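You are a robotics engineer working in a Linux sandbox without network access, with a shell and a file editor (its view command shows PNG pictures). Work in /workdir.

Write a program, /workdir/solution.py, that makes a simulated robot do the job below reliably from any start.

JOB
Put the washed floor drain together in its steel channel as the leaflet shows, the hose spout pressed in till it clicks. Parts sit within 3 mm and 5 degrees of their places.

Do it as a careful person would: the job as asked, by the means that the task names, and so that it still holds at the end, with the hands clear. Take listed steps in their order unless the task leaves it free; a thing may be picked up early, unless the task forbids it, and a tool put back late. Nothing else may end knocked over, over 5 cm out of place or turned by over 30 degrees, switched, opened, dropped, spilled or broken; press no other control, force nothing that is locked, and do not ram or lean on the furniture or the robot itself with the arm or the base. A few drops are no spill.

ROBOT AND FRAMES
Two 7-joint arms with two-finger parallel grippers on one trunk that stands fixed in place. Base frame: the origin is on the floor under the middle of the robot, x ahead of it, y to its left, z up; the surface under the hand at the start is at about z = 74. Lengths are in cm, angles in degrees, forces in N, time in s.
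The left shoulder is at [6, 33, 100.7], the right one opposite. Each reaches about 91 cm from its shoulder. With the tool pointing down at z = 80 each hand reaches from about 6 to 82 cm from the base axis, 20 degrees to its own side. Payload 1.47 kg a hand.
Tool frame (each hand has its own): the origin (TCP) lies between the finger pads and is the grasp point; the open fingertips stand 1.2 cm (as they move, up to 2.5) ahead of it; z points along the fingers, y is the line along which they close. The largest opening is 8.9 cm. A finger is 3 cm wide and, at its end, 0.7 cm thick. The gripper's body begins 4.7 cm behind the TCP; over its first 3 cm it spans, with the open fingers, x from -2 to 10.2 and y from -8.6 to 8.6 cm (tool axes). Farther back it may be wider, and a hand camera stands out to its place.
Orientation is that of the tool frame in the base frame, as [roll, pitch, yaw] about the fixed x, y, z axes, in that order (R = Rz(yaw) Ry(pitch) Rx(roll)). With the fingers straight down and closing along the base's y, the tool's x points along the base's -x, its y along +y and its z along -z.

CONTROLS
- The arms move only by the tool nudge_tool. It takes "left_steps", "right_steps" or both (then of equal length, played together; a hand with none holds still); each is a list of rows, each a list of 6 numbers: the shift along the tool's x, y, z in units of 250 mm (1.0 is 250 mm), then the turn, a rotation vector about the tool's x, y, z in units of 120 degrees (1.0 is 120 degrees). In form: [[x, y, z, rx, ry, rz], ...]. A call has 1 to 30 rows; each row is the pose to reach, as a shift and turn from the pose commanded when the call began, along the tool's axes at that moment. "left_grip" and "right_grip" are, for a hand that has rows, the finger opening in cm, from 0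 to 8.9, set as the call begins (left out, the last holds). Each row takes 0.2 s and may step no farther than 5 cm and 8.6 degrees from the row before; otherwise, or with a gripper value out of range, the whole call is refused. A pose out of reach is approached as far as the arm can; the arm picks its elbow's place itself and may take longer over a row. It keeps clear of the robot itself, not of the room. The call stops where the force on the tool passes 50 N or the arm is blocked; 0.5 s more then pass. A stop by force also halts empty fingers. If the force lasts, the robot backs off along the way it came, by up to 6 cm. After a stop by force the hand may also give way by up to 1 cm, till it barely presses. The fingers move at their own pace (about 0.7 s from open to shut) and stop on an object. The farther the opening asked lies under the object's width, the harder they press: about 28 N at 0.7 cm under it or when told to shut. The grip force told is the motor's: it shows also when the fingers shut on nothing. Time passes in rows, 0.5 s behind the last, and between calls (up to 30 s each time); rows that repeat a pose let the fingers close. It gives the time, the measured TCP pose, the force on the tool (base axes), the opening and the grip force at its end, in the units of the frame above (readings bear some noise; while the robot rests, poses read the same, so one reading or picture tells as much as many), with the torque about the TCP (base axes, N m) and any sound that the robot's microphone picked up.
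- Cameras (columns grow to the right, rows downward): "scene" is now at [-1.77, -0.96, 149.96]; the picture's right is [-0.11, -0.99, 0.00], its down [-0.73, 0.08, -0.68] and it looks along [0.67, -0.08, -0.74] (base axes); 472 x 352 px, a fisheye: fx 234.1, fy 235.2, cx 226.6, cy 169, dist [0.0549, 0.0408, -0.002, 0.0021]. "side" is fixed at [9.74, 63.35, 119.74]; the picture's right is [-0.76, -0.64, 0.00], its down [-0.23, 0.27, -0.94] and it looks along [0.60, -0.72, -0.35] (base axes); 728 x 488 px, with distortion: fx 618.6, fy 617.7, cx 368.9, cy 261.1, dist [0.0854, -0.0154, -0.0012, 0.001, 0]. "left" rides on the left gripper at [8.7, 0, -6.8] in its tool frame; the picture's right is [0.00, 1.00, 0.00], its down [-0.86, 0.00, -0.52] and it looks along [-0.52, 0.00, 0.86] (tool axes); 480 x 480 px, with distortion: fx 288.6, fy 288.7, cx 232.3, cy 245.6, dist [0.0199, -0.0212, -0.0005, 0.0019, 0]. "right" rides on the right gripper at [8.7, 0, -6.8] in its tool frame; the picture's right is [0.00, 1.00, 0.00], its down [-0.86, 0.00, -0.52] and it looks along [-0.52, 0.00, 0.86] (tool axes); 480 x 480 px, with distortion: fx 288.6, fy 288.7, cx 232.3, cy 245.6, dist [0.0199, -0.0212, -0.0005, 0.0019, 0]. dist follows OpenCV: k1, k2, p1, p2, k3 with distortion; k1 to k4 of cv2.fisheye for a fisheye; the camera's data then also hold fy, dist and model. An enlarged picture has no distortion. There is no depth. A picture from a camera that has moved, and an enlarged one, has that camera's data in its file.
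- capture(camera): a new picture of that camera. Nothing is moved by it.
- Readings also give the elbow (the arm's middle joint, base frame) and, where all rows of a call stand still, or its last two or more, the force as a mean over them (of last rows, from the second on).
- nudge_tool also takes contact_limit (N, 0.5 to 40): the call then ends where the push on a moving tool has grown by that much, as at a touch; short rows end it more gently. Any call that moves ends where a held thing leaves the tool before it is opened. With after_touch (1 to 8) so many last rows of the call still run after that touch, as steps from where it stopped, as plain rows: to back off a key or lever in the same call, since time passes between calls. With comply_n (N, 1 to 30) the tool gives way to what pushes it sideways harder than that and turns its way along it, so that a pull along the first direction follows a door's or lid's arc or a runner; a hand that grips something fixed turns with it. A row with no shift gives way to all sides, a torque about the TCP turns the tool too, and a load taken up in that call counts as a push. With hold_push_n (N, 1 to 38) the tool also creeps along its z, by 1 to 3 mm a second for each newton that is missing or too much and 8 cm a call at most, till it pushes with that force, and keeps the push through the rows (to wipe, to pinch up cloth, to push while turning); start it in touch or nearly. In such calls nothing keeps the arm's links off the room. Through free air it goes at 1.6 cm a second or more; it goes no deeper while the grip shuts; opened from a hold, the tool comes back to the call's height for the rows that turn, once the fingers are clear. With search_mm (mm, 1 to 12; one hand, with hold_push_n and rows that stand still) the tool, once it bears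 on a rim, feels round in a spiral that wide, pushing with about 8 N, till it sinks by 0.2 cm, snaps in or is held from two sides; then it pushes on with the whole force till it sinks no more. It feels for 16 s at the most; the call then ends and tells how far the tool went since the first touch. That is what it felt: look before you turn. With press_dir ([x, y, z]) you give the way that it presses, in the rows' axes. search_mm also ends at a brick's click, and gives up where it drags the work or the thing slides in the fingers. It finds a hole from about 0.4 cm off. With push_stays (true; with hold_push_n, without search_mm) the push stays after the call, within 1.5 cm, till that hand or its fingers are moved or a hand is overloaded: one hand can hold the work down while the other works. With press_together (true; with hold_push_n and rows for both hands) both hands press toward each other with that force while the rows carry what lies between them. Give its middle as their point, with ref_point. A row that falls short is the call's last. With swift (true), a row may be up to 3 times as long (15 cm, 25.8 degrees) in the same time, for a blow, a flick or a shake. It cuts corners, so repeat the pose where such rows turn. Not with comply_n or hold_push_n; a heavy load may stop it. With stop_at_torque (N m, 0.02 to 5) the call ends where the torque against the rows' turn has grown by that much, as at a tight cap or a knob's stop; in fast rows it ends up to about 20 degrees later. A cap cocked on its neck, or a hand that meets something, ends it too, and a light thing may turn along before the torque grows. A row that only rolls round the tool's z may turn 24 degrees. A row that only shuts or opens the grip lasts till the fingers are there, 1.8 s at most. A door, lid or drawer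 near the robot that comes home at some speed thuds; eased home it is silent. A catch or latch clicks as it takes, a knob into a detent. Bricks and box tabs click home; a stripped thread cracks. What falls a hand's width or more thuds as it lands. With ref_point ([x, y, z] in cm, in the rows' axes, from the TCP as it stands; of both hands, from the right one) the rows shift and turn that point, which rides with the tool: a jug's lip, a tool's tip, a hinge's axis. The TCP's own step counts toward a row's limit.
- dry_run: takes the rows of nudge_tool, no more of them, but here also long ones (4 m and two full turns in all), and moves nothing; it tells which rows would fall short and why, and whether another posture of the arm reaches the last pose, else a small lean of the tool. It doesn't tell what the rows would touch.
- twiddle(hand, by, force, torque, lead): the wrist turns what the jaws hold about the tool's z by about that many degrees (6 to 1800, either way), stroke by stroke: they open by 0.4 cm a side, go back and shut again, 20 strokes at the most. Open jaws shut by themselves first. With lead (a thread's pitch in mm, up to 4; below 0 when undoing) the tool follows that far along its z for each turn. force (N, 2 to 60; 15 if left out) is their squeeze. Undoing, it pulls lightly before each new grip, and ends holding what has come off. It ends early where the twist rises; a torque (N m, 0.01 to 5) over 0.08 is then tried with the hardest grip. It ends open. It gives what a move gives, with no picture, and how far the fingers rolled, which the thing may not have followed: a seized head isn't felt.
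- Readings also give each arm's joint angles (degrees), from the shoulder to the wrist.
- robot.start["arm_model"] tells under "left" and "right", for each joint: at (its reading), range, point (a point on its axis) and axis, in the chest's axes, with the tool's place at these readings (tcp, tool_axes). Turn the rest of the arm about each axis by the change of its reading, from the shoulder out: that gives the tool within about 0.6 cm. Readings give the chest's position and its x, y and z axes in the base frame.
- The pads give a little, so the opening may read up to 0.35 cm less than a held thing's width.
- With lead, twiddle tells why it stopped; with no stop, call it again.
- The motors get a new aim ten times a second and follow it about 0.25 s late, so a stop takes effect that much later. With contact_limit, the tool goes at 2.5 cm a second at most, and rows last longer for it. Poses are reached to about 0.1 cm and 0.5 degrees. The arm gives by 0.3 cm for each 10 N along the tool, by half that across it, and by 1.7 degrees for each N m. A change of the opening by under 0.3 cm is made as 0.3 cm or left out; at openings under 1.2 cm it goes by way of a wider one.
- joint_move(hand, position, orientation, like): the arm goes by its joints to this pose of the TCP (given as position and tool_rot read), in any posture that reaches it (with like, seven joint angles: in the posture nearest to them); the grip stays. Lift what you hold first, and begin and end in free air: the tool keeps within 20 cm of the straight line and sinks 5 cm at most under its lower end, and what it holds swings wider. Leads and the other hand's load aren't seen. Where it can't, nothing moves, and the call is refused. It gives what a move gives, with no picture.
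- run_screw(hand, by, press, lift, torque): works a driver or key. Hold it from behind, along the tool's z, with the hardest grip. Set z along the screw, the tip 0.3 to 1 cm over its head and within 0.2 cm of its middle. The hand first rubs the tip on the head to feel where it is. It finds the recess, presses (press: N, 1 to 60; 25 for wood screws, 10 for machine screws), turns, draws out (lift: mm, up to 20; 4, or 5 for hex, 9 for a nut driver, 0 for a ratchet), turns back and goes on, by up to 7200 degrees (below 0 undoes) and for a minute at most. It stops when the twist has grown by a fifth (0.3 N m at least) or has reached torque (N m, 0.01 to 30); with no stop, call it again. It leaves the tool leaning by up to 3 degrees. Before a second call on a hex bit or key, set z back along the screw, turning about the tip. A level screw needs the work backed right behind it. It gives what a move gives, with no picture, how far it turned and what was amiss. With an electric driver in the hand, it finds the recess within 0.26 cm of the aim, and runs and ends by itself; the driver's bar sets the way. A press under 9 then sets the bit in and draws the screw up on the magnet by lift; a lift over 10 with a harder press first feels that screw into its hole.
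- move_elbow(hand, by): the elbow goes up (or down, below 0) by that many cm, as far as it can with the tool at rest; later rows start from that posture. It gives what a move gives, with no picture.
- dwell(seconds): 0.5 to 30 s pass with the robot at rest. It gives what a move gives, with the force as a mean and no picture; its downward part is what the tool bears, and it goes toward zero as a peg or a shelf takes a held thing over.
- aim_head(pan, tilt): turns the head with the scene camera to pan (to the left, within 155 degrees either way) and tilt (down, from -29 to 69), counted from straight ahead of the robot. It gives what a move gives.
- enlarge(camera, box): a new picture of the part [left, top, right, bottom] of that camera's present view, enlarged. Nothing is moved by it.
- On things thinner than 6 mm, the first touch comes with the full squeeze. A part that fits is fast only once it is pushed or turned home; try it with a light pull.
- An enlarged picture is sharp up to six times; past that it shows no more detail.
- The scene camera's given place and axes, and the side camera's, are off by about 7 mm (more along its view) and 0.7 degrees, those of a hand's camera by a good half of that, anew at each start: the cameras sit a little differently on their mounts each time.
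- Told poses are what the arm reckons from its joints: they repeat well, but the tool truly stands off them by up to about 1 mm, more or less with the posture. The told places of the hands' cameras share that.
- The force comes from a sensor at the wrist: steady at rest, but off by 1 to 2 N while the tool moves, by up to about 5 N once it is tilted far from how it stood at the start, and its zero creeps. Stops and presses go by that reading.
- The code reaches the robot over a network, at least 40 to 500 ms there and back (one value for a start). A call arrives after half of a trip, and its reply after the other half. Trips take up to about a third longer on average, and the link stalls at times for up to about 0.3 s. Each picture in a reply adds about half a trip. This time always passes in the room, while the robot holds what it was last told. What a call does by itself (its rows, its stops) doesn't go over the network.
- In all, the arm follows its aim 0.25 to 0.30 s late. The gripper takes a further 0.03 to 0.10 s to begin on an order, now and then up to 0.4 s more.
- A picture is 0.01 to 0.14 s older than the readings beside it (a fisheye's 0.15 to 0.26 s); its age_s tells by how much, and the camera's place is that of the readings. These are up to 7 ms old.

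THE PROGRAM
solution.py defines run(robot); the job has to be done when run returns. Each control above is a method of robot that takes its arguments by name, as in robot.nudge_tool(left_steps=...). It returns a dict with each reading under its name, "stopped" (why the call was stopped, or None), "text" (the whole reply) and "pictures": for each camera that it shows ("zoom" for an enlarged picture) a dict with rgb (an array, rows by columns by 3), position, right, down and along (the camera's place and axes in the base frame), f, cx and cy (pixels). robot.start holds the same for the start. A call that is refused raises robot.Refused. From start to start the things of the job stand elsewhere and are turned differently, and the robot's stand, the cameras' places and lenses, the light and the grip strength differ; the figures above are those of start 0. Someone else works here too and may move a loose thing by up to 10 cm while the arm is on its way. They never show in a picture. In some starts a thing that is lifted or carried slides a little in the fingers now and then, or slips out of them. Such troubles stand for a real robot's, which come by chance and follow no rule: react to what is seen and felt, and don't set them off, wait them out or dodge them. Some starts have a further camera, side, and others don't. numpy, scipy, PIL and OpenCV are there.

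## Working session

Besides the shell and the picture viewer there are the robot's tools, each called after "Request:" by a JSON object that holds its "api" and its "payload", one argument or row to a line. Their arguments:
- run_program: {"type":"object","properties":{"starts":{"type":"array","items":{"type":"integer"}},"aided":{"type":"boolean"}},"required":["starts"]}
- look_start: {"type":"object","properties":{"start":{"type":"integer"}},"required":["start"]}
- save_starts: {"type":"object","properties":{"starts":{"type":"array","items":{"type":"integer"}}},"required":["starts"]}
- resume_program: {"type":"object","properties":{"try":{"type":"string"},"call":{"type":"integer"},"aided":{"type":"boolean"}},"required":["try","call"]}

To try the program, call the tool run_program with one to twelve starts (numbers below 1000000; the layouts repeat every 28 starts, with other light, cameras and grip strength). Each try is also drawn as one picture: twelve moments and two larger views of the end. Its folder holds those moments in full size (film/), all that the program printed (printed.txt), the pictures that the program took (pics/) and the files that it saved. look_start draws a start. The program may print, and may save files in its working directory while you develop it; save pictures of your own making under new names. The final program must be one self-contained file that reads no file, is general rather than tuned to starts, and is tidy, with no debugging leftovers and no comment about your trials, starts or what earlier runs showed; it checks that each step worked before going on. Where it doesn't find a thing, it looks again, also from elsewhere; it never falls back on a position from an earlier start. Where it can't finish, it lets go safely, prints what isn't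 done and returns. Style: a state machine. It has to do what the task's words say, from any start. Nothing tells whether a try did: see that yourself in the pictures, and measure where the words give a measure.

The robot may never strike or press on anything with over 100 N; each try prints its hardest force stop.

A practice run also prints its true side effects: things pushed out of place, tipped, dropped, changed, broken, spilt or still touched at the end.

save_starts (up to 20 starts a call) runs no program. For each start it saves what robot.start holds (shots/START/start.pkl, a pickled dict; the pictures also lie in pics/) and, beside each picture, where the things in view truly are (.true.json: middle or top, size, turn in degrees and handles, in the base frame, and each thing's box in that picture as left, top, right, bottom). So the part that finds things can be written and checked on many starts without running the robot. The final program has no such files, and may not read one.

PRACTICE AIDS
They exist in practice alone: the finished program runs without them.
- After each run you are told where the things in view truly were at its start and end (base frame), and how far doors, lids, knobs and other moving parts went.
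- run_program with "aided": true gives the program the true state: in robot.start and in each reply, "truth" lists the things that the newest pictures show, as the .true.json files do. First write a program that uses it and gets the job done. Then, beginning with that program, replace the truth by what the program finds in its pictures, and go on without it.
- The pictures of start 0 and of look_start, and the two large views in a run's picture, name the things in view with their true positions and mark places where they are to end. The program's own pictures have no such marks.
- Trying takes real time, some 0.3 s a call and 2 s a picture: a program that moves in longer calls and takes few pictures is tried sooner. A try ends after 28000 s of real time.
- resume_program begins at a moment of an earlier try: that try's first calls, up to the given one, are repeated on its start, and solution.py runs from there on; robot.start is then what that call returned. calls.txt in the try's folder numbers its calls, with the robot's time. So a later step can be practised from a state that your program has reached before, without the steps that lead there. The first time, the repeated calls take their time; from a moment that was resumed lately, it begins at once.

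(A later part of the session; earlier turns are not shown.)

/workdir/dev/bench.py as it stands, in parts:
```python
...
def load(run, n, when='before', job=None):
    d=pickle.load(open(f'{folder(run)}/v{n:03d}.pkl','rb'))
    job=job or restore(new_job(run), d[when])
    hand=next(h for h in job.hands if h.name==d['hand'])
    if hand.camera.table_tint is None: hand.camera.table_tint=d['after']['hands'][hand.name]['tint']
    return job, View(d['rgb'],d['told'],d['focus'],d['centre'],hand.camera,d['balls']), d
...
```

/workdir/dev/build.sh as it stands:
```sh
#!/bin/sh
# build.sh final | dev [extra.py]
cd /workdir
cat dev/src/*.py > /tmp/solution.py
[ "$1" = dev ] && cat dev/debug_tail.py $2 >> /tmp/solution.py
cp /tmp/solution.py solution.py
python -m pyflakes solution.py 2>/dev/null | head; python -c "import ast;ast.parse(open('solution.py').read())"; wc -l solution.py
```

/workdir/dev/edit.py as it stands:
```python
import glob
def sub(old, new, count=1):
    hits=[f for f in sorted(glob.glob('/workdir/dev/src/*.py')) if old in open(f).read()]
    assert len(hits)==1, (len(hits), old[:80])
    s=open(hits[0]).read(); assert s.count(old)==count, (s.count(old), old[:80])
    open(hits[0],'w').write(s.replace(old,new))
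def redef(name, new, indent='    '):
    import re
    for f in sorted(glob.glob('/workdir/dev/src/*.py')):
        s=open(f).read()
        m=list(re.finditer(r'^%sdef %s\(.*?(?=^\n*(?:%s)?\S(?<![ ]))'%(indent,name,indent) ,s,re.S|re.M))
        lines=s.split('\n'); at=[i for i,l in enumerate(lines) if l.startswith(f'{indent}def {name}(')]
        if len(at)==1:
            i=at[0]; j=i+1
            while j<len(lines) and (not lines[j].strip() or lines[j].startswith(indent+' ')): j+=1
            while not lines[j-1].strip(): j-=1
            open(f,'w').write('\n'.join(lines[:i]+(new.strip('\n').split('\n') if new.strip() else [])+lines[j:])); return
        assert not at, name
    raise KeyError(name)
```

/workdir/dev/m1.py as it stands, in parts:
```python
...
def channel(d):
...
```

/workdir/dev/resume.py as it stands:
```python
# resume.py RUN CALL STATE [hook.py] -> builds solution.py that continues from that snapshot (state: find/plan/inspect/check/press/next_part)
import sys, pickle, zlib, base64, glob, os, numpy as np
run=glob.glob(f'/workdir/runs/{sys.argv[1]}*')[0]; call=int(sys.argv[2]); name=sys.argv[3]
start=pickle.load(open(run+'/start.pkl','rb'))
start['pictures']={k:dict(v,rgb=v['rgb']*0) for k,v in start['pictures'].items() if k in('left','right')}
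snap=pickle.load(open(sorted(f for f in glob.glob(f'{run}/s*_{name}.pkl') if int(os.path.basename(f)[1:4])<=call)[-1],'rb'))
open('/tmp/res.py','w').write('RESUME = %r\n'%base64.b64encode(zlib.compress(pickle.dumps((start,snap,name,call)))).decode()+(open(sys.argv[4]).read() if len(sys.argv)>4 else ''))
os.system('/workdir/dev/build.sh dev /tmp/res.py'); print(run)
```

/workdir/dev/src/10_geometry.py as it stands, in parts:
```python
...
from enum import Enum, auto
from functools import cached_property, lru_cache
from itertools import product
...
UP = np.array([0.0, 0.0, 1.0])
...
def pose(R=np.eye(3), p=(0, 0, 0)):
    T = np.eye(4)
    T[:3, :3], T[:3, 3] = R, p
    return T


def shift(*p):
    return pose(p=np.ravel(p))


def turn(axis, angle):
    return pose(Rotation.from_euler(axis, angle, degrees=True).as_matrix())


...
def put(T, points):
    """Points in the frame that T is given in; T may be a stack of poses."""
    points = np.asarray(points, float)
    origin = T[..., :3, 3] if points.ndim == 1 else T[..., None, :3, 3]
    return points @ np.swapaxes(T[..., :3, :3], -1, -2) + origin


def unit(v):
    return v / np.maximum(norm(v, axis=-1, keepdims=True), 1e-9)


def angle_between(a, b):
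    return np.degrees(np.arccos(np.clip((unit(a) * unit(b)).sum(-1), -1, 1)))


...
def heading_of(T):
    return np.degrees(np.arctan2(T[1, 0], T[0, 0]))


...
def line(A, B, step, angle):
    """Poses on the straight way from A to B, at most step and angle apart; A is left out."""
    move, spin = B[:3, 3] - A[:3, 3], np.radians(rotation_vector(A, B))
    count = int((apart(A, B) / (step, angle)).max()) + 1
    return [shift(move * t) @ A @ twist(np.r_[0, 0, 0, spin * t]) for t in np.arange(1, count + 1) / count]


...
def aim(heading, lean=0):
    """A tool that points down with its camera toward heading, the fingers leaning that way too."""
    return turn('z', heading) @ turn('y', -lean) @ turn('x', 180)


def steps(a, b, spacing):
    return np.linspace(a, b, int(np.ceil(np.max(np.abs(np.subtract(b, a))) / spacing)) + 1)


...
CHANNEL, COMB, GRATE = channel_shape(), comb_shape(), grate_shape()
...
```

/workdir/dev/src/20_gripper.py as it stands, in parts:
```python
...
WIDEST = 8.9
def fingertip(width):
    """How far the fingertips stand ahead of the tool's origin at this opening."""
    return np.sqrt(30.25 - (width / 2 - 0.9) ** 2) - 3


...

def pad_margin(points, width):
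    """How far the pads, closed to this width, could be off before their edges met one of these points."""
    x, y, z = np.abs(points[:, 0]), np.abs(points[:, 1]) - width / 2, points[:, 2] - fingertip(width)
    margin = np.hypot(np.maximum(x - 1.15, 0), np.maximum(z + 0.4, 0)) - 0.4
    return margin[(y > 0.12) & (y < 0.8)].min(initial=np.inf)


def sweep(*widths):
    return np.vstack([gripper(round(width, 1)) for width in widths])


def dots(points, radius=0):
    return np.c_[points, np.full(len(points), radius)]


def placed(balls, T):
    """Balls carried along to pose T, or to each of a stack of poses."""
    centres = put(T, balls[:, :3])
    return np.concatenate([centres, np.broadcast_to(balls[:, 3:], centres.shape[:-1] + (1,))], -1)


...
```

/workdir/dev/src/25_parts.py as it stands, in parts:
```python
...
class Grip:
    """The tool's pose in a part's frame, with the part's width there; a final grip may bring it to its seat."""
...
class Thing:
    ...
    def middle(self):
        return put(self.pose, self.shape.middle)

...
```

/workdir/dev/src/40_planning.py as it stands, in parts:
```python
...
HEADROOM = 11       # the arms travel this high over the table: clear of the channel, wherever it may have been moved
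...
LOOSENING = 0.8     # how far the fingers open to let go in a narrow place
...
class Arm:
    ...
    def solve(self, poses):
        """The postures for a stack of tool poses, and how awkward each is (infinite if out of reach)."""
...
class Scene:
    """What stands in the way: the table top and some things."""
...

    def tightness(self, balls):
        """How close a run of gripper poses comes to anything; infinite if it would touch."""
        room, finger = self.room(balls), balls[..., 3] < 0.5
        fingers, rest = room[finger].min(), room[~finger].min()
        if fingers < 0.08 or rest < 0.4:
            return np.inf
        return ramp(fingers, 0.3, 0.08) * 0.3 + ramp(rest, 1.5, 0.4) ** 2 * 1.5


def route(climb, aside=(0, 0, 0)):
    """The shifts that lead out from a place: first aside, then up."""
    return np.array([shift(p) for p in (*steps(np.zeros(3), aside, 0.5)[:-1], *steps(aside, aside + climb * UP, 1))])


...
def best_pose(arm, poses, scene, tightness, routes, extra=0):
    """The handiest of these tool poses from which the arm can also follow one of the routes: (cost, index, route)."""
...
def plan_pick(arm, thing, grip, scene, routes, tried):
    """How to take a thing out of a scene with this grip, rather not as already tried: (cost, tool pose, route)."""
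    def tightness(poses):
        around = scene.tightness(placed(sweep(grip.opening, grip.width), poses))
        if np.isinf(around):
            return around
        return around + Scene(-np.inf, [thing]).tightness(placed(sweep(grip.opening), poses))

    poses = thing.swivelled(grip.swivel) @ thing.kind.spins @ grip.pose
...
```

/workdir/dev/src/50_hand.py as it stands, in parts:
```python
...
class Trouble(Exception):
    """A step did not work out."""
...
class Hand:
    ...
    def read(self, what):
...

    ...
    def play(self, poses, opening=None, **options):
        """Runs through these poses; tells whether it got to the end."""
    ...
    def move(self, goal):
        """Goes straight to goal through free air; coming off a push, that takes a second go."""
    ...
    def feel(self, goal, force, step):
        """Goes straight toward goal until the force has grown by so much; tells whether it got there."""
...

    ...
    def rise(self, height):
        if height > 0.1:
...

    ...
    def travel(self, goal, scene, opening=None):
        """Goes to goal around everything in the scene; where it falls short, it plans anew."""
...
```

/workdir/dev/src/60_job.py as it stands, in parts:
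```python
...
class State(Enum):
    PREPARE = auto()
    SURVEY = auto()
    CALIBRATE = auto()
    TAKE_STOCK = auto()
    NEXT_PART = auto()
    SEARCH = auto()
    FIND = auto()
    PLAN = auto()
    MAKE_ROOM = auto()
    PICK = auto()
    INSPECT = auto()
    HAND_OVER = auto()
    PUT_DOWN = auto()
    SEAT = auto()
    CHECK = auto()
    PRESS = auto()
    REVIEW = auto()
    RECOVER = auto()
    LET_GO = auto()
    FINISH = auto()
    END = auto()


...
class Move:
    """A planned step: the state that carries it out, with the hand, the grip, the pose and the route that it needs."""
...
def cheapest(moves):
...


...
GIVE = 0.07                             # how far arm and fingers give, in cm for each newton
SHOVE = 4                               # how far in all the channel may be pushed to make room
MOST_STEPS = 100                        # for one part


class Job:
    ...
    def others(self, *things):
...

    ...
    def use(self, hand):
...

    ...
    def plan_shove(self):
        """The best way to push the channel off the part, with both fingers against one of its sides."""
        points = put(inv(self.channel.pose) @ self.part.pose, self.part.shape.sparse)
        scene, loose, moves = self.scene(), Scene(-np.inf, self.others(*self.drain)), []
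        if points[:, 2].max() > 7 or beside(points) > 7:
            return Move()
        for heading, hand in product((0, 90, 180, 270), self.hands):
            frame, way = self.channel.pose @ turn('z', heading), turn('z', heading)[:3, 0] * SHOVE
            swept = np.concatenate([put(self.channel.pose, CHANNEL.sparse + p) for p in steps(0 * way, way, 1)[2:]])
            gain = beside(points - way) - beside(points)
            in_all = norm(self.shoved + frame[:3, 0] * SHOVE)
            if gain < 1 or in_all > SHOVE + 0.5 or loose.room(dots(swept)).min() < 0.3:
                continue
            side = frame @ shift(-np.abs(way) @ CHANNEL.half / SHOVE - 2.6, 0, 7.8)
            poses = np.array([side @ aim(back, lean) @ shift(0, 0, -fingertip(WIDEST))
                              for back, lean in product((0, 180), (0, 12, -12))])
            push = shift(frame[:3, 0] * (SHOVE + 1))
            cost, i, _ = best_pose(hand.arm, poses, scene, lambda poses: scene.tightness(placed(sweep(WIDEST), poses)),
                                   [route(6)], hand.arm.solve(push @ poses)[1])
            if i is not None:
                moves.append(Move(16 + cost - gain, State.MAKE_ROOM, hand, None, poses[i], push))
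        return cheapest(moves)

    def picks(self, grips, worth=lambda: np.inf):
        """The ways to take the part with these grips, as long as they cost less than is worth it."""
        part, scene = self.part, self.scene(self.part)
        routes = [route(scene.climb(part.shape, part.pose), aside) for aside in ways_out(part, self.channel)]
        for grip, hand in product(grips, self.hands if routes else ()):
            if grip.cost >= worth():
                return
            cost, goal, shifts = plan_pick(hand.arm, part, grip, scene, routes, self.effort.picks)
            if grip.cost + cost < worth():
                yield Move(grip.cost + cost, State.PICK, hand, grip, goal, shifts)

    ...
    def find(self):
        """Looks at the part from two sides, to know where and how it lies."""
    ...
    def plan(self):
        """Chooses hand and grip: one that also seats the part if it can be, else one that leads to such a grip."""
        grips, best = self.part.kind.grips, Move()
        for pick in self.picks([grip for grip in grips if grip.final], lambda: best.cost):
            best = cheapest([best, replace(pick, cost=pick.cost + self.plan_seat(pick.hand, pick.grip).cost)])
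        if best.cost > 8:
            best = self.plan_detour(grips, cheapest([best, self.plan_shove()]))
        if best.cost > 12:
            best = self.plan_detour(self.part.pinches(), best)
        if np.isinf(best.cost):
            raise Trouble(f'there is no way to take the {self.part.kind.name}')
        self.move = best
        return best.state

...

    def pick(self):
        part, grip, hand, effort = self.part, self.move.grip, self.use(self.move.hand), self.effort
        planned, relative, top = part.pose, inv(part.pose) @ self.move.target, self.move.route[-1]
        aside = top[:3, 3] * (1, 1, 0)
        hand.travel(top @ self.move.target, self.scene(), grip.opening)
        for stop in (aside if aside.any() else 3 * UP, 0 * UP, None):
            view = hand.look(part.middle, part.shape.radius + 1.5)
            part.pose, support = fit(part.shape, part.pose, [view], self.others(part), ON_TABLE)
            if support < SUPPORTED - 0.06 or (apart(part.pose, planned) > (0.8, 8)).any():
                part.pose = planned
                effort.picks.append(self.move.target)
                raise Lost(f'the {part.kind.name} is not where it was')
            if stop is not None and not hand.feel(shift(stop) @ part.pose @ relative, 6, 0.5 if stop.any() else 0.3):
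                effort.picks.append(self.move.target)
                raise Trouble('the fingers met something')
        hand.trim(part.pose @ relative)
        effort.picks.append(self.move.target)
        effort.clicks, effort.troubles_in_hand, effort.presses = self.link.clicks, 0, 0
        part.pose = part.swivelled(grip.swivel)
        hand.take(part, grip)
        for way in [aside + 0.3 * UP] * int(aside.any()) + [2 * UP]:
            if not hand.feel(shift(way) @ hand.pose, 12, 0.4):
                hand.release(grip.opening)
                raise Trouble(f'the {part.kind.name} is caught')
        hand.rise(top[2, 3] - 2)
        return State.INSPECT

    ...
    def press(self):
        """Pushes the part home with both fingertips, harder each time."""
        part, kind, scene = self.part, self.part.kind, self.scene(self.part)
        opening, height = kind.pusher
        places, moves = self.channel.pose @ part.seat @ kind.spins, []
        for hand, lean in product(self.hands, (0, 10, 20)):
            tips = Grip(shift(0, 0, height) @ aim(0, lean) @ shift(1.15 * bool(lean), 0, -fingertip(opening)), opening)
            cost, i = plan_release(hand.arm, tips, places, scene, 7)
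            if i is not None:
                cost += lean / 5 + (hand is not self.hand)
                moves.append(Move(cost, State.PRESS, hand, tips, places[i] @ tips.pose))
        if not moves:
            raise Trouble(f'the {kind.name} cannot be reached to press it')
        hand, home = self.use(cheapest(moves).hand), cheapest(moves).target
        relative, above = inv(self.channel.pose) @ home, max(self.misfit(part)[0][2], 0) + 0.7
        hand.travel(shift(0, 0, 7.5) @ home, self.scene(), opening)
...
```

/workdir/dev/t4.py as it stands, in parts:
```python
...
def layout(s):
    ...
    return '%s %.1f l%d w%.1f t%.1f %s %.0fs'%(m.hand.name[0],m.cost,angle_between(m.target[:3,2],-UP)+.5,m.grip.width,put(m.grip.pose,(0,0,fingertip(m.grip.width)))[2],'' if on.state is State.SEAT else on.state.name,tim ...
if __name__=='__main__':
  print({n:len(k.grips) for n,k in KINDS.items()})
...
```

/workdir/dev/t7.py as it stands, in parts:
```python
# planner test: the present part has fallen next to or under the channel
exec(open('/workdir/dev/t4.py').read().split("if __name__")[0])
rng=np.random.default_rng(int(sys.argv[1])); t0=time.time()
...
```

```bash
cd /workdir; python - <<'E'
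exec(open('dev/edit.py').read())
sub("""    MAKE_ROOM = auto()
""","""    MAKE_ROOM = auto()
    DRAW_NEAR = auto()
""")
sub("""SHOVE = 4                               # how far in all the channel may be pushed to make room
""","""SHOVE = 4                               # how far in all the channel may be pushed to make room
DRAW = 5                                # how far the grate is drawn nearer at a time
""")
sub("""    def picks(self, grips, worth=lambda: np.inf):
""","""    def plan_draw(self):
        \"\"\"The best way to draw the grate nearer over the table, with both fingertips on its face.\"\"\"
        grate, scene, loose, moves = self.grate, self.scene(), Scene(-np.inf, self.others(self.grate)), []
        spots = put(grate.pose, list(product(range(-12, 13, 4), (-3.5, 0, 3.5), (0.9,))))
        for hand, bearing in product(self.hands, (0, -30, 30, -55, 55)):
            x, y, _ = grate.middle - hand.arm.shoulder
            heading = np.degrees(np.arctan2(y, x))
            way = turn('z', heading + bearing)[:3, 0] * -DRAW
            swept = np.concatenate([put(shift(p) @ grate.pose, GRATE.sparse) for p in steps(0 * way, way, 1)[2:]])
            if loose.room(dots(swept)).min() < 0.5:
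                continue
            poses = np.array([shift(spot) @ fingertips(heading, lean, 3) for spot, lean in product(spots, (15, 30, 45))])
            lever = np.abs(np.cross(unit(way), spots - grate.middle)[:, 2]).repeat(3)
            cost, i, _ = best_pose(hand.arm, poses, scene, scene.tightness_for(3), [route(4, way)], lever / 4)
            if i is not None:
                moves.append(Move(cost + abs(bearing) / 20, State.DRAW_NEAR, hand, None, poses[i], shift(way)))
        return cheapest(moves)

    def picks(self, grips, worth=lambda: np.inf):
""")
sub("""        if np.isinf(best.cost):
            raise Trouble(f'there is no way to take the {self.part.kind.name}')
""","""        if np.isinf(best.cost) and self.part is self.grate:
            best = self.plan_draw()
        if np.isinf(best.cost):
            raise Trouble(f'there is no way to take the {self.part.kind.name}')
""")
sub("""    def pick(self):
""","""    def draw_near(self):
        \"\"\"Draws the grate toward the robot when its collar lies out of reach.\"\"\"
        hand, start, way = self.use(self.move.hand), self.move.target, self.move.route
        hand.travel(shift(0, 0, HEADROOM + 1.8) @ start, self.scene(), 3)
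        if not hand.feel(shift(0, 0, 0.5) @ start, 6, 0.5) or hand.feel(shift(0, 0, -1.6) @ start, 6, 0.15):
            raise Trouble('the grate is not where it was')
        down = (-UP @ hand.pose[:3, :3]).tolist()
        hand.play([hand.pose] * 3 + line(hand.pose, way @ hand.pose, 0.4, 2), hold_push_n=10, press_dir=down)
        self.grate.pose = way @ self.grate.pose
        hand.rise(4)
        return State.FIND

    def pick(self):
""")
sub("""def pad_margin(points, width):
""","""def fingertips(heading, lean, width):
    \"\"\"The tool's pose in which the fingertips bear on a level surface at the origin.\"\"\"
    return aim(heading, lean) @ shift(1.15 * bool(lean), 0, -fingertip(width))


def pad_margin(points, width):
""")
sub("""            tips = Grip(shift(0, 0, height) @ aim(0, lean) @ shift(1.15 * bool(lean), 0, -fingertip(opening)), opening)
""","""            tips = Grip(shift(0, 0, height) @ fingertips(0, lean, opening), opening)
""")
sub("""    def tightness(self, balls):
        \"\"\"How close a run of gripper poses comes to anything; infinite if it would touch.\"\"\"
        room, finger = self.room(balls), balls[..., 3] < 0.5
""","""    def tightness(self, widths, poses):
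        \"\"\"How close the gripper comes to anything at these openings and poses; infinite if it would touch.\"\"\"
        balls = placed(sweep(*widths), poses)
        room, finger = self.room(balls), balls[..., 3] < 0.5
""")
sub("""        around = scene.tightness(placed(sweep(grip.opening, grip.width), poses))
        if np.isinf(around):
            return around
        return around + Scene(-np.inf, [thing]).tightness(placed(sweep(grip.opening), poses))
""","""        around = scene.tightness((grip.opening, grip.width), poses)
        return around if np.isinf(around) else around + Scene(-np.inf, [thing]).tightness([grip.opening], poses)
""")
sub("""    def tightness(poses):
        return scene.tightness(placed(sweep(grip.width, grip.width + LOOSENING), poses))

    return best_pose""","""    tightness = partial(scene.tightness, (grip.width, grip.width + LOOSENING))
    return best_pose""")
sub("""            cost, i, _ = best_pose(hand.arm, poses, scene, lambda poses: scene.tightness(placed(sweep(WIDEST), poses)),
                                   [route(6)], hand.arm.solve(push @ poses)[1])
""","""            tightness, strain = partial(scene.tightness, [WIDEST]), hand.arm.solve(push @ poses)[1]
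            cost, i, _ = best_pose(hand.arm, poses, scene, tightness, [route(6)], strain)
""")
sub("scene.tightness_for(3)","partial(scene.tightness, [3])")
sub("from functools import cached_property, lru_cache","from functools import cached_property, lru_cache, partial")
E
grep -n "tightness" dev/src/*.py dev/t*.py dev/b*.py | cut -c1-150; awk 'length>120{print FILENAME": "FNR": "length": "$0}' dev/src/*.py
cat > /tmp/gr.py <<'E'
exec(open('/workdir/dev/t4.py').read().split("if __name__")[0])
for s in (0,2,12,13,5):
    job=layout(s); line='%2d'%s
    for p in job.parts[:6]:
        p.seat=p.kind.seats[0] if p is not job.parts[5] else p.kind.seats[1]; p.pose=job.channel.pose@p.seat; p.done=True
    g=job.part=job.grate; P=g.pose
    h=min(job.hands,key=lambda h:norm(g.middle-h.arm.shoulder)); d=(g.middle-h.arm.shoulder)*(1,1,0)
    line+=' at %s r %.1f'%(g.middle[:2],norm(d))
    for r in (87.5,90,93,96):
        g.pose=shift(unit(d)*(r-norm(d)))@P
        t0=time.time(); m=job.plan_draw()
        line+=' | %.0f: %.1f'%(r,m.cost)
        if m.hand: line+=' %s l%.0f %s %.0fs'%(m.hand.name[0],angle_between(m.target[:3,2],-UP),put(inv(g.pose),m.target[:3,3])[:2].round(),time.time()-t0)
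    print(line,flush=True)
E
time python /tmp/gr.py
```

```text
dev/src/40_planning.py:99:    def tightness(self, widths, poses):
dev/src/40_planning.py:135:def best_pose(arm, poses, scene, tightness, routes, extra=0):
dev/src/40_planning.py:142:        if cost[i] + tightness(poses[[i]]) >= best[0]:
dev/src/40_planning.py:148:                total += tightness(shifts @ poses[i])
dev/src/40_planning.py:155:    def tightness(poses):
dev/src/40_planning.py:156:        around = scene.tightness((grip.opening, grip.width), poses)
dev/src/40_planning.py:157:        return around if np.isinf(around) else around + Scene(-np.inf, [thing]).tightness([grip.opening], poses)
dev/src/40_planning.py:167:    cost, i, shifts = best_pose(arm, poses, scene, tightness, routes, extra)
dev/src/40_planning.py:173:    tightness = partial(scene.tightness, (grip.width, grip.width + LOOSENING))
dev/src/40_planning.py:174:    return best_pose(arm, places @ grip.pose, scene, tightness, [route(climb)], extra)[:2]
dev/src/60_job.py:369:            tightness, strain = partial(scene.tightness, [WIDEST]), hand.arm.solve(push @ poses)[1]
dev/src/60_job.py:370:            cost, i, _ = best_pose(hand.arm, poses, scene, tightness, [route(6)], strain)
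dev/src/60_job.py:388:            cost, i, _ = best_pose(hand.arm, poses, scene, partial(scene.tightness, [3]), [route(4, way)], lever / 4)
dev/src/60_job.py: 386: 121:             poses = np.array([shift(spot) @ fingertips(heading, lean, 3) for spot, lean in product(spots, (15, 30, 45))])
 0 at [ 89.7 -29.2] r 83.8 | 88: 1.8 r l15 [-12.   0.] 0s | 90: 2.4 r l30 [-8. -0.] 0s | 93: 2.2 r l30 [-12.  -0.] 0s | 96: inf
 2 at [89.3 -9.9] r 86.4 | 88: 3.9 r l30 [ 4. -4.] 0s | 90: inf | 93: 7.4 r l45 [12. -4.] 0s | 96: inf
12 at [ 86.  -44.7] r 80.8 | 88: 3.0 r l30 [-4. -4.] 0s | 90: 4.4 r l30 [-12.  -4.] 0s | 93: inf | 96: inf
13 at [ 88.3 -36.5] r 82.4 | 88: 4.4 r l30 [-4. -4.] 0s | 90: inf | 93: inf | 96: inf
 5 at [ 88.1 -31. ] r 82.1 | 88: inf | 90: inf | 93: inf | 96: inf
real	0m1.947s
user	0m1.968s
sys	0m0.097s
```

```bash
cd /workdir; cat > /tmp/gr2.py <<'E'
exec(open('/workdir/dev/t4.py').read().split("if __name__")[0])
for s,r in ((2,90),(5,87.5),(13,90)):
    job=layout(s)
    for p in job.parts[:6]:
        p.seat=p.kind.seats[0] if p is not job.parts[5] else p.kind.seats[1]; p.pose=job.channel.pose@p.seat; p.done=True
    g=job.part=job.grate; P=g.pose
    hand=min(job.hands,key=lambda h:norm(g.middle-h.arm.shoulder)); d=(g.middle-hand.arm.shoulder)*(1,1,0)
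    g.pose=shift(unit(d)*(r-norm(d)))@P
    print(s,g.middle,heading_of(g.pose),'leaflet',job.leaflet.pose[:3,3], [(t.kind.name,round(Scene(-np.inf,[t]).room(dots(put(g.pose,GRATE.sparse)),9).min(),1)) for t in (job.leaflet,job.parts[-1],job.channel)])
    spots = put(g.pose, list(product(range(-12, 13, 4), (-3.5, 0, 3.5), (0.9,))))
    heading=np.degrees(np.arctan2(d[1],d[0]))
    poses = np.array([shift(spot) @ fingertips(heading, lean, 3) for spot, lean in product(spots, (15, 30, 45))])
    q,c=hand.arm.solve(poses)
    print([(i//3,i%3,round(c[i],1),job.scene().tightness([3],poses[[i]]), job.scene().tightness([3],route(4,-unit(d)*5)@poses[i])) for i in np.flatnonzero(np.isfinite(c))])
E
python /tmp/gr2.py | sed 's/np.float64//g;s/np.int64//g' | cut -c1-700
```

```text
Traceback (most recent call last):
  File "/tmp/gr2.py", line 9, in <module>
    print(s,g.middle,heading_of(g.pose),'leaflet',job.leaflet.pose[:3,3], [(t.kind.name,round(Scene(-np.inf,[t]).room(dots(put(g.pose,GRATE.sparse)),9).min(),1)) for t in (job.leaflet,job.parts[-1],job.channel)])
                                                  ~~~~~~~~~~~~~~~~^^^^^^
TypeError: 'NoneType' object is not subscriptable
```

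```bash
cd /workdir; sed -i "s/'leaflet',job.leaflet.pose\[:3,3\], //; s/for t in (job.leaflet,job.parts\[-1\],job.channel)\]/for t in job.others(g,*job.parts[:6])]/" /tmp/gr2.py; python /tmp/gr2.py | sed 's/np.float64//g;s/np.int64//g' | cut -c1-700
```

```text
2 [92.73 -8.95 75.  ] -89.99999999999999 [('channel', (9.0)), ('hose spout', (9.0))]
[((9), (2), (2.1), (0.0), (0.0))]
5 [ 93.5  -30.87  75.  ] 94.0 [('leaflet', (9.0)), ('channel', (9.0)), ('hose spout', (9.0))]
[]
13 [ 95.91 -36.82  75.  ] -81.0 [('channel', (9.0)), ('hose spout', (9.0))]
[((9), (2), (2.0), (0.0), (0.0))]
```

```bash
cd /workdir; cat >> /tmp/gr2.py <<'E'
    i=np.argmin(norm((spots-hand.arm.shoulder)[:,:2],axis=1)); print(hand.arm.shoulder, spots[i], g.pose[:3,3]); print(q[3*i:3*i+3])
E
python /tmp/gr2.py | sed 's/np.float64//g;s/np.int64//g' | cut -c1-300; python - <<'E'
import pickle
for s in range(14):
    st=pickle.load(open(f'/workdir/shots/{s}/start.pkl','rb')); print(s, st['chest position'], end='; ')
E
```

```text
2 [92.73 -8.95 75.  ] -89.99999999999999 [('channel', (9.0)), ('hose spout', (9.0))]
[((9), (2), (2.1), (0.0), (0.0))]
[  6.   -32.99 100.69] [ 89.23 -20.95  74.9 ] [92.73 -8.95 74.  ]
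[[  7.79  80.82   0.    22.92   2.27  61.41  -8.54]
 [  7.42  84.61   0.    22.92   5.93  42.88 -11.36]
 [  8.12  69.72   0.    60.13  44.12   7.5  -49.11]]
5 [ 93.5  -30.87  75.  ] 94.0 [('leaflet', (9.0)), ('channel', (9.0)), ('hose spout', (9.0))]
[]
[  6.02 -33.01 100.71] [ 89.73 -27.12  74.9 ] [ 93.5  -30.87  74.  ]
[[  4.16  80.85   0.    22.91  -0.83  61.26   3.08]
 [  4.29  84.7    0.    22.91  -2.16  42.44   4.12]
 [  5.68  69.43   0.    61.41 -35.7    5.22  38.63]]
13 [ 95.91 -36.82  75.  ] -81.0 [('channel', (9.0)), ('hose spout', (9.0))]
[((9), (2), (2.0), (0.0), (0.0))]
[  5.99 -32.99 100.7 ] [ 90.58 -25.52  74.9 ] [ 95.91 -36.82  74.  ]
[[  5.47  80.82   0.    22.91  -2.33  61.42   8.79]
 [  5.85  84.56   0.    22.91  -6.1   42.95  11.69]
 [  4.24  72.42   0.    54.28 -29.31   9.71  33.71]]
0 [0.01, 0.01, 100.69]; 1 [-0.0, 0.01, 100.7]; 2 [-0.0, 0.01, 100.69]; 3 [0.01, -0.01, 100.7]; 4 [0.0, 0.0, 100.7]; 5 [0.01, -0.01, 100.71]; 6 [0.0, 0.0, 100.69]; 7 [-0.01, -0.01, 100.69]; 8 [-0.02, -0.01, 100.69]; 9 [-0.01, -0.01, 100.7]; 10 [0.0, -0.01, 100.72]; 11 [-0.0, -0.02, 100.71]; 12 [-0.01, -0.0, 100.7]; 13 [-0.02, 0.01, 100.7]; 
```

```bash
cd /workdir; python - <<'E'
exec(open('dev/edit.py').read())
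redef('plan_draw','''
    def plan_draw(self):
        """The best way to draw the grate nearer over the table, with both fingertips on its face."""
        grate, scene, loose, moves = self.grate, self.scene(), Scene(-np.inf, self.others(self.grate)), []
        spots = put(grate.pose, list(product(range(-12, 13, 3), (-4.4, 0, 4.4), (0.9,))))
        for hand, bearing in product(self.hands, (0, -30, 30, -55, 55)):
            x, y, _ = grate.middle - hand.arm.shoulder
            heading = np.degrees(np.arctan2(y, x))
            way = turn('z', heading + bearing)[:3, 0] * -DRAW
            swept = np.concatenate([put(shift(p) @ grate.pose, GRATE.sparse) for p in steps(0 * way, way, 1)[2:]])
            if loose.room(dots(swept)).min() < 0.5:
                continue
            poses = np.array([shift(spot) @ fingertips(heading, lean, 3) for spot in spots for lean in range(15, 51, 5)])
            lever = np.abs(np.cross(unit(way), poses[:, :3, 3] - grate.middle)[:, 2])
            cost, i, _ = best_pose(hand.arm, poses, scene, partial(scene.tightness, [3]), [route(4, way)], lever / 4)
            if i is not None:
                moves.append(Move(cost + abs(bearing) / 20, State.DRAW_NEAR, hand, None, poses[i], shift(way)))
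        return cheapest(moves)
''')
sub("poses = np.array([shift(spot) @ fingertips(heading, lean, 3) for spot in spots for lean in range(15, 51, 5)])","poses = np.array([shift(p) @ fingertips(heading, lean, 3) for p in spots for lean in range(15, 51, 5)])")
E
python /tmp/gr.py; ls runs/027_start30/s*_plan.pkl; grep -n "^PLAN grate" runs/027_start30/log.txt
```

```text
 0 at [ 89.7 -29.2] r 83.8 | 88: 1.7 r l20 [-12.   0.] 0s | 90: 1.8 r l25 [-12.  -0.] 0s | 93: 2.2 r l30 [-12.  -0.] 0s | 96: 3.0 r l35 [-12.  -0.] 0s
 2 at [89.3 -9.9] r 86.4 | 88: 2.9 r l35 [ 0. -5.] 0s | 90: 4.3 r l35 [ 6. -5.] 0s | 93: inf | 96: inf
12 at [ 86.  -44.7] r 80.8 | 88: 2.5 r l30 [-3. -5.] 0s | 90: 3.4 r l35 [-6. -5.] 0s | 93: 4.7 r l35 [-12.  -5.] 0s | 96: inf
13 at [ 88.3 -36.5] r 82.4 | 88: 2.8 r l35 [-0. -5.] 0s | 90: 4.7 r l35 [-6. -5.] 0s | 93: 7.1 r l45 [-12.  -5.] 0s | 96: inf
 5 at [ 88.1 -31. ] r 82.1 | 88: 2.6 r l35 [0. 5.] 0s | 90: 6.3 r l40 [9. 5.] 0s | 93: inf | 96: inf
runs/027_start30/s058_plan.pkl
runs/027_start30/s106_plan.pkl
runs/027_start30/s139_plan.pkl
runs/027_start30/s171_plan.pkl
runs/027_start30/s188_plan.pkl
runs/027_start30/s217_plan.pkl
runs/027_start30/s256_plan.pkl
runs/027_start30/s293_plan.pkl
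runs/027_start30/s335_plan.pkl
runs/027_start30/s378_plan.pkl
414:PLAN grate real 633 call 335
```

```bash
cd /workdir; cat > /tmp/hook.py <<'E'
def HOOK(job, state):
    job.part = job.grate
    for k in range(2):
        job.find(); before = job.grate.middle; h0 = heading_of(job.grate.pose)
        job.move = job.plan_draw(); print('cost', job.move.cost, put(inv(job.grate.pose), job.move.target[:3, 3]), job.move.route[:3, 3])
        job.draw_near(); job.find()
        print('moved', job.grate.middle - before, heading_of(job.grate.pose) - h0)
E
python dev/resume.py 027_start30 58 plan /tmp/hook.py
```

```text
2194 solution.py
/workdir/runs/027_start30
```

Request:
{"api": "resume_program", "payload": {
  "try": "027_start30",
  "call": 58,
  "aided": true
}}

```text
start 30: the program ran to its end; ended at 219 s after 27 calls; force stops 0; side effects: none; picture: runs/028_start30/film.png
truly, at the start (base frame, cm): drain channel middle [48.6, 14.0, 79.3], turned -1.0 degrees; drain seal middle [71.3, 13.9, 75.2], turned -170.0 degrees; odour trap middle [54.1, 25.8, 76.7], turned -132.0 degrees; dip tube middle [66.3, 41.4, 76.4], turned -8.0 degrees; hair basket middle [69.5, 28.2, 75.4], turned 172.0 degrees; hair comb middle [76.8, 0.0, 75.1], turned -6.0 degrees; hair comb middle [52.1, -2.5, 75.1], turned 91.0 degrees; drain grate middle [89.3, -9.8, 75.0], turned -90.0 degrees; hose spout middle [55.1, -23.9, 75.8], turned -155.0 degrees
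truly, at the end (base frame, cm): drain channel middle [48.6, 14.0, 79.3], turned -1.0 degrees; drain seal middle [71.3, 13.9, 75.2], turned -170.0 degrees; odour trap middle [54.1, 25.8, 76.7], turned -132.0 degrees; dip tube middle [66.3, 41.4, 76.4], turned -8.0 degrees; hair basket middle [69.5, 28.2, 75.4], turned 172.0 degrees; hair comb middle [76.8, 0.0, 75.1], turned -6.0 degrees; hair comb middle [52.1, -2.5, 75.1], turned 91.0 degrees; drain grate middle [84.4, -10.9, 75.0], turned -89.0 degrees; hose spout middle [55.1, -23.9, 75.8], turned -155.0 degrees; floor drain leaflet middle [91.0, 33.4, 87.3], turned -94.0 degrees
cost 2.5488772694068684 [-3.07  4.63  3.61] [-4.82 -1.34 -0.  ]
moved [-4.86 -1.07 -0.06] 1.728524217982283
Traceback (most recent call last):
  File "solution.py", line 2182, in run
    if 'HOOK' in globals(): HOOK(job, state)
                            ~~~~^^^^^^^^^^^^
  File "solution.py", line 2192, in HOOK
    job.move = job.plan_draw(); print('cost', job.move.cost, put(inv(job.grate.pose), job.move.target[:3, 3]), job.move.route[:3, 3])
                                                                                      ~~~~~~~~~~~~~~~^^^^^^^
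TypeError: 'NoneType' object is not subscriptable

real 130 s, calls 85, pictures 6
```

```bash
cd /workdir; grep -A9 "^DRAW_NEAR" runs/028_start30/log.txt | cut -c1-170; dev/build.sh dev
```

```text
DRAW_NEAR grate real 90 call 67
  c68 nudge r n10 t175 [ 84.65 -12.92  90.42] F [-0.2  0.   0.3] w 3.0 0.0 q [10 57  9 53 -9 41  2] 
  c69 nudge r n25 L6 t181 [ 84.69 -12.98  78.3 ] F [-0.3  0.   0.3] w 3.0 0.1 q [ 10  68   8  54 -10  29   3] 
  c70 nudge r n15 L6 t184 [ 84.68 -12.99  77.37] F [-0.7 -0.1  1.3] w 3.0 0.1 q [ 10  68   7  54 -10  28   3] row 12 (right hand): TOUCH; the commanded pose now lies on t
  c71 nudge r n16 t188 [ 80.2  -14.12  77.35] F [ 0.6  0.7 10.8] w 3.0 0.2 q [  9  56   6  77 -11  16   6] 
  c72 nudge r n4 t190 [ 79.88 -14.34  80.13] F [-0.1  0.1  0.1] w 3.0 0.0 q [  9  53   7  78 -11  19   5] 
  c73 nudge r n2 t191 [ 80.22 -14.03  81.36] F [-0.1  0.2  0.3] w 3.0 0.1 q [  9  52   7  78 -11  19   5] 
FIND grate real 105 call 73
  c74 nudge r n5 t193 [ 80.18 -14.04  88.8 ] F [-0.1  0.1  0.2] w 3.0 0.0 q [  8  45   8  78 -10  27   4] 
  c75 nudge r n9 t196 [69.8  -9.68 94.07] F [-0.2  0.4  0.4] w 3.0 0.1 q [ 54  32 -32  96 -37  37  86] 
2186 solution.py
```

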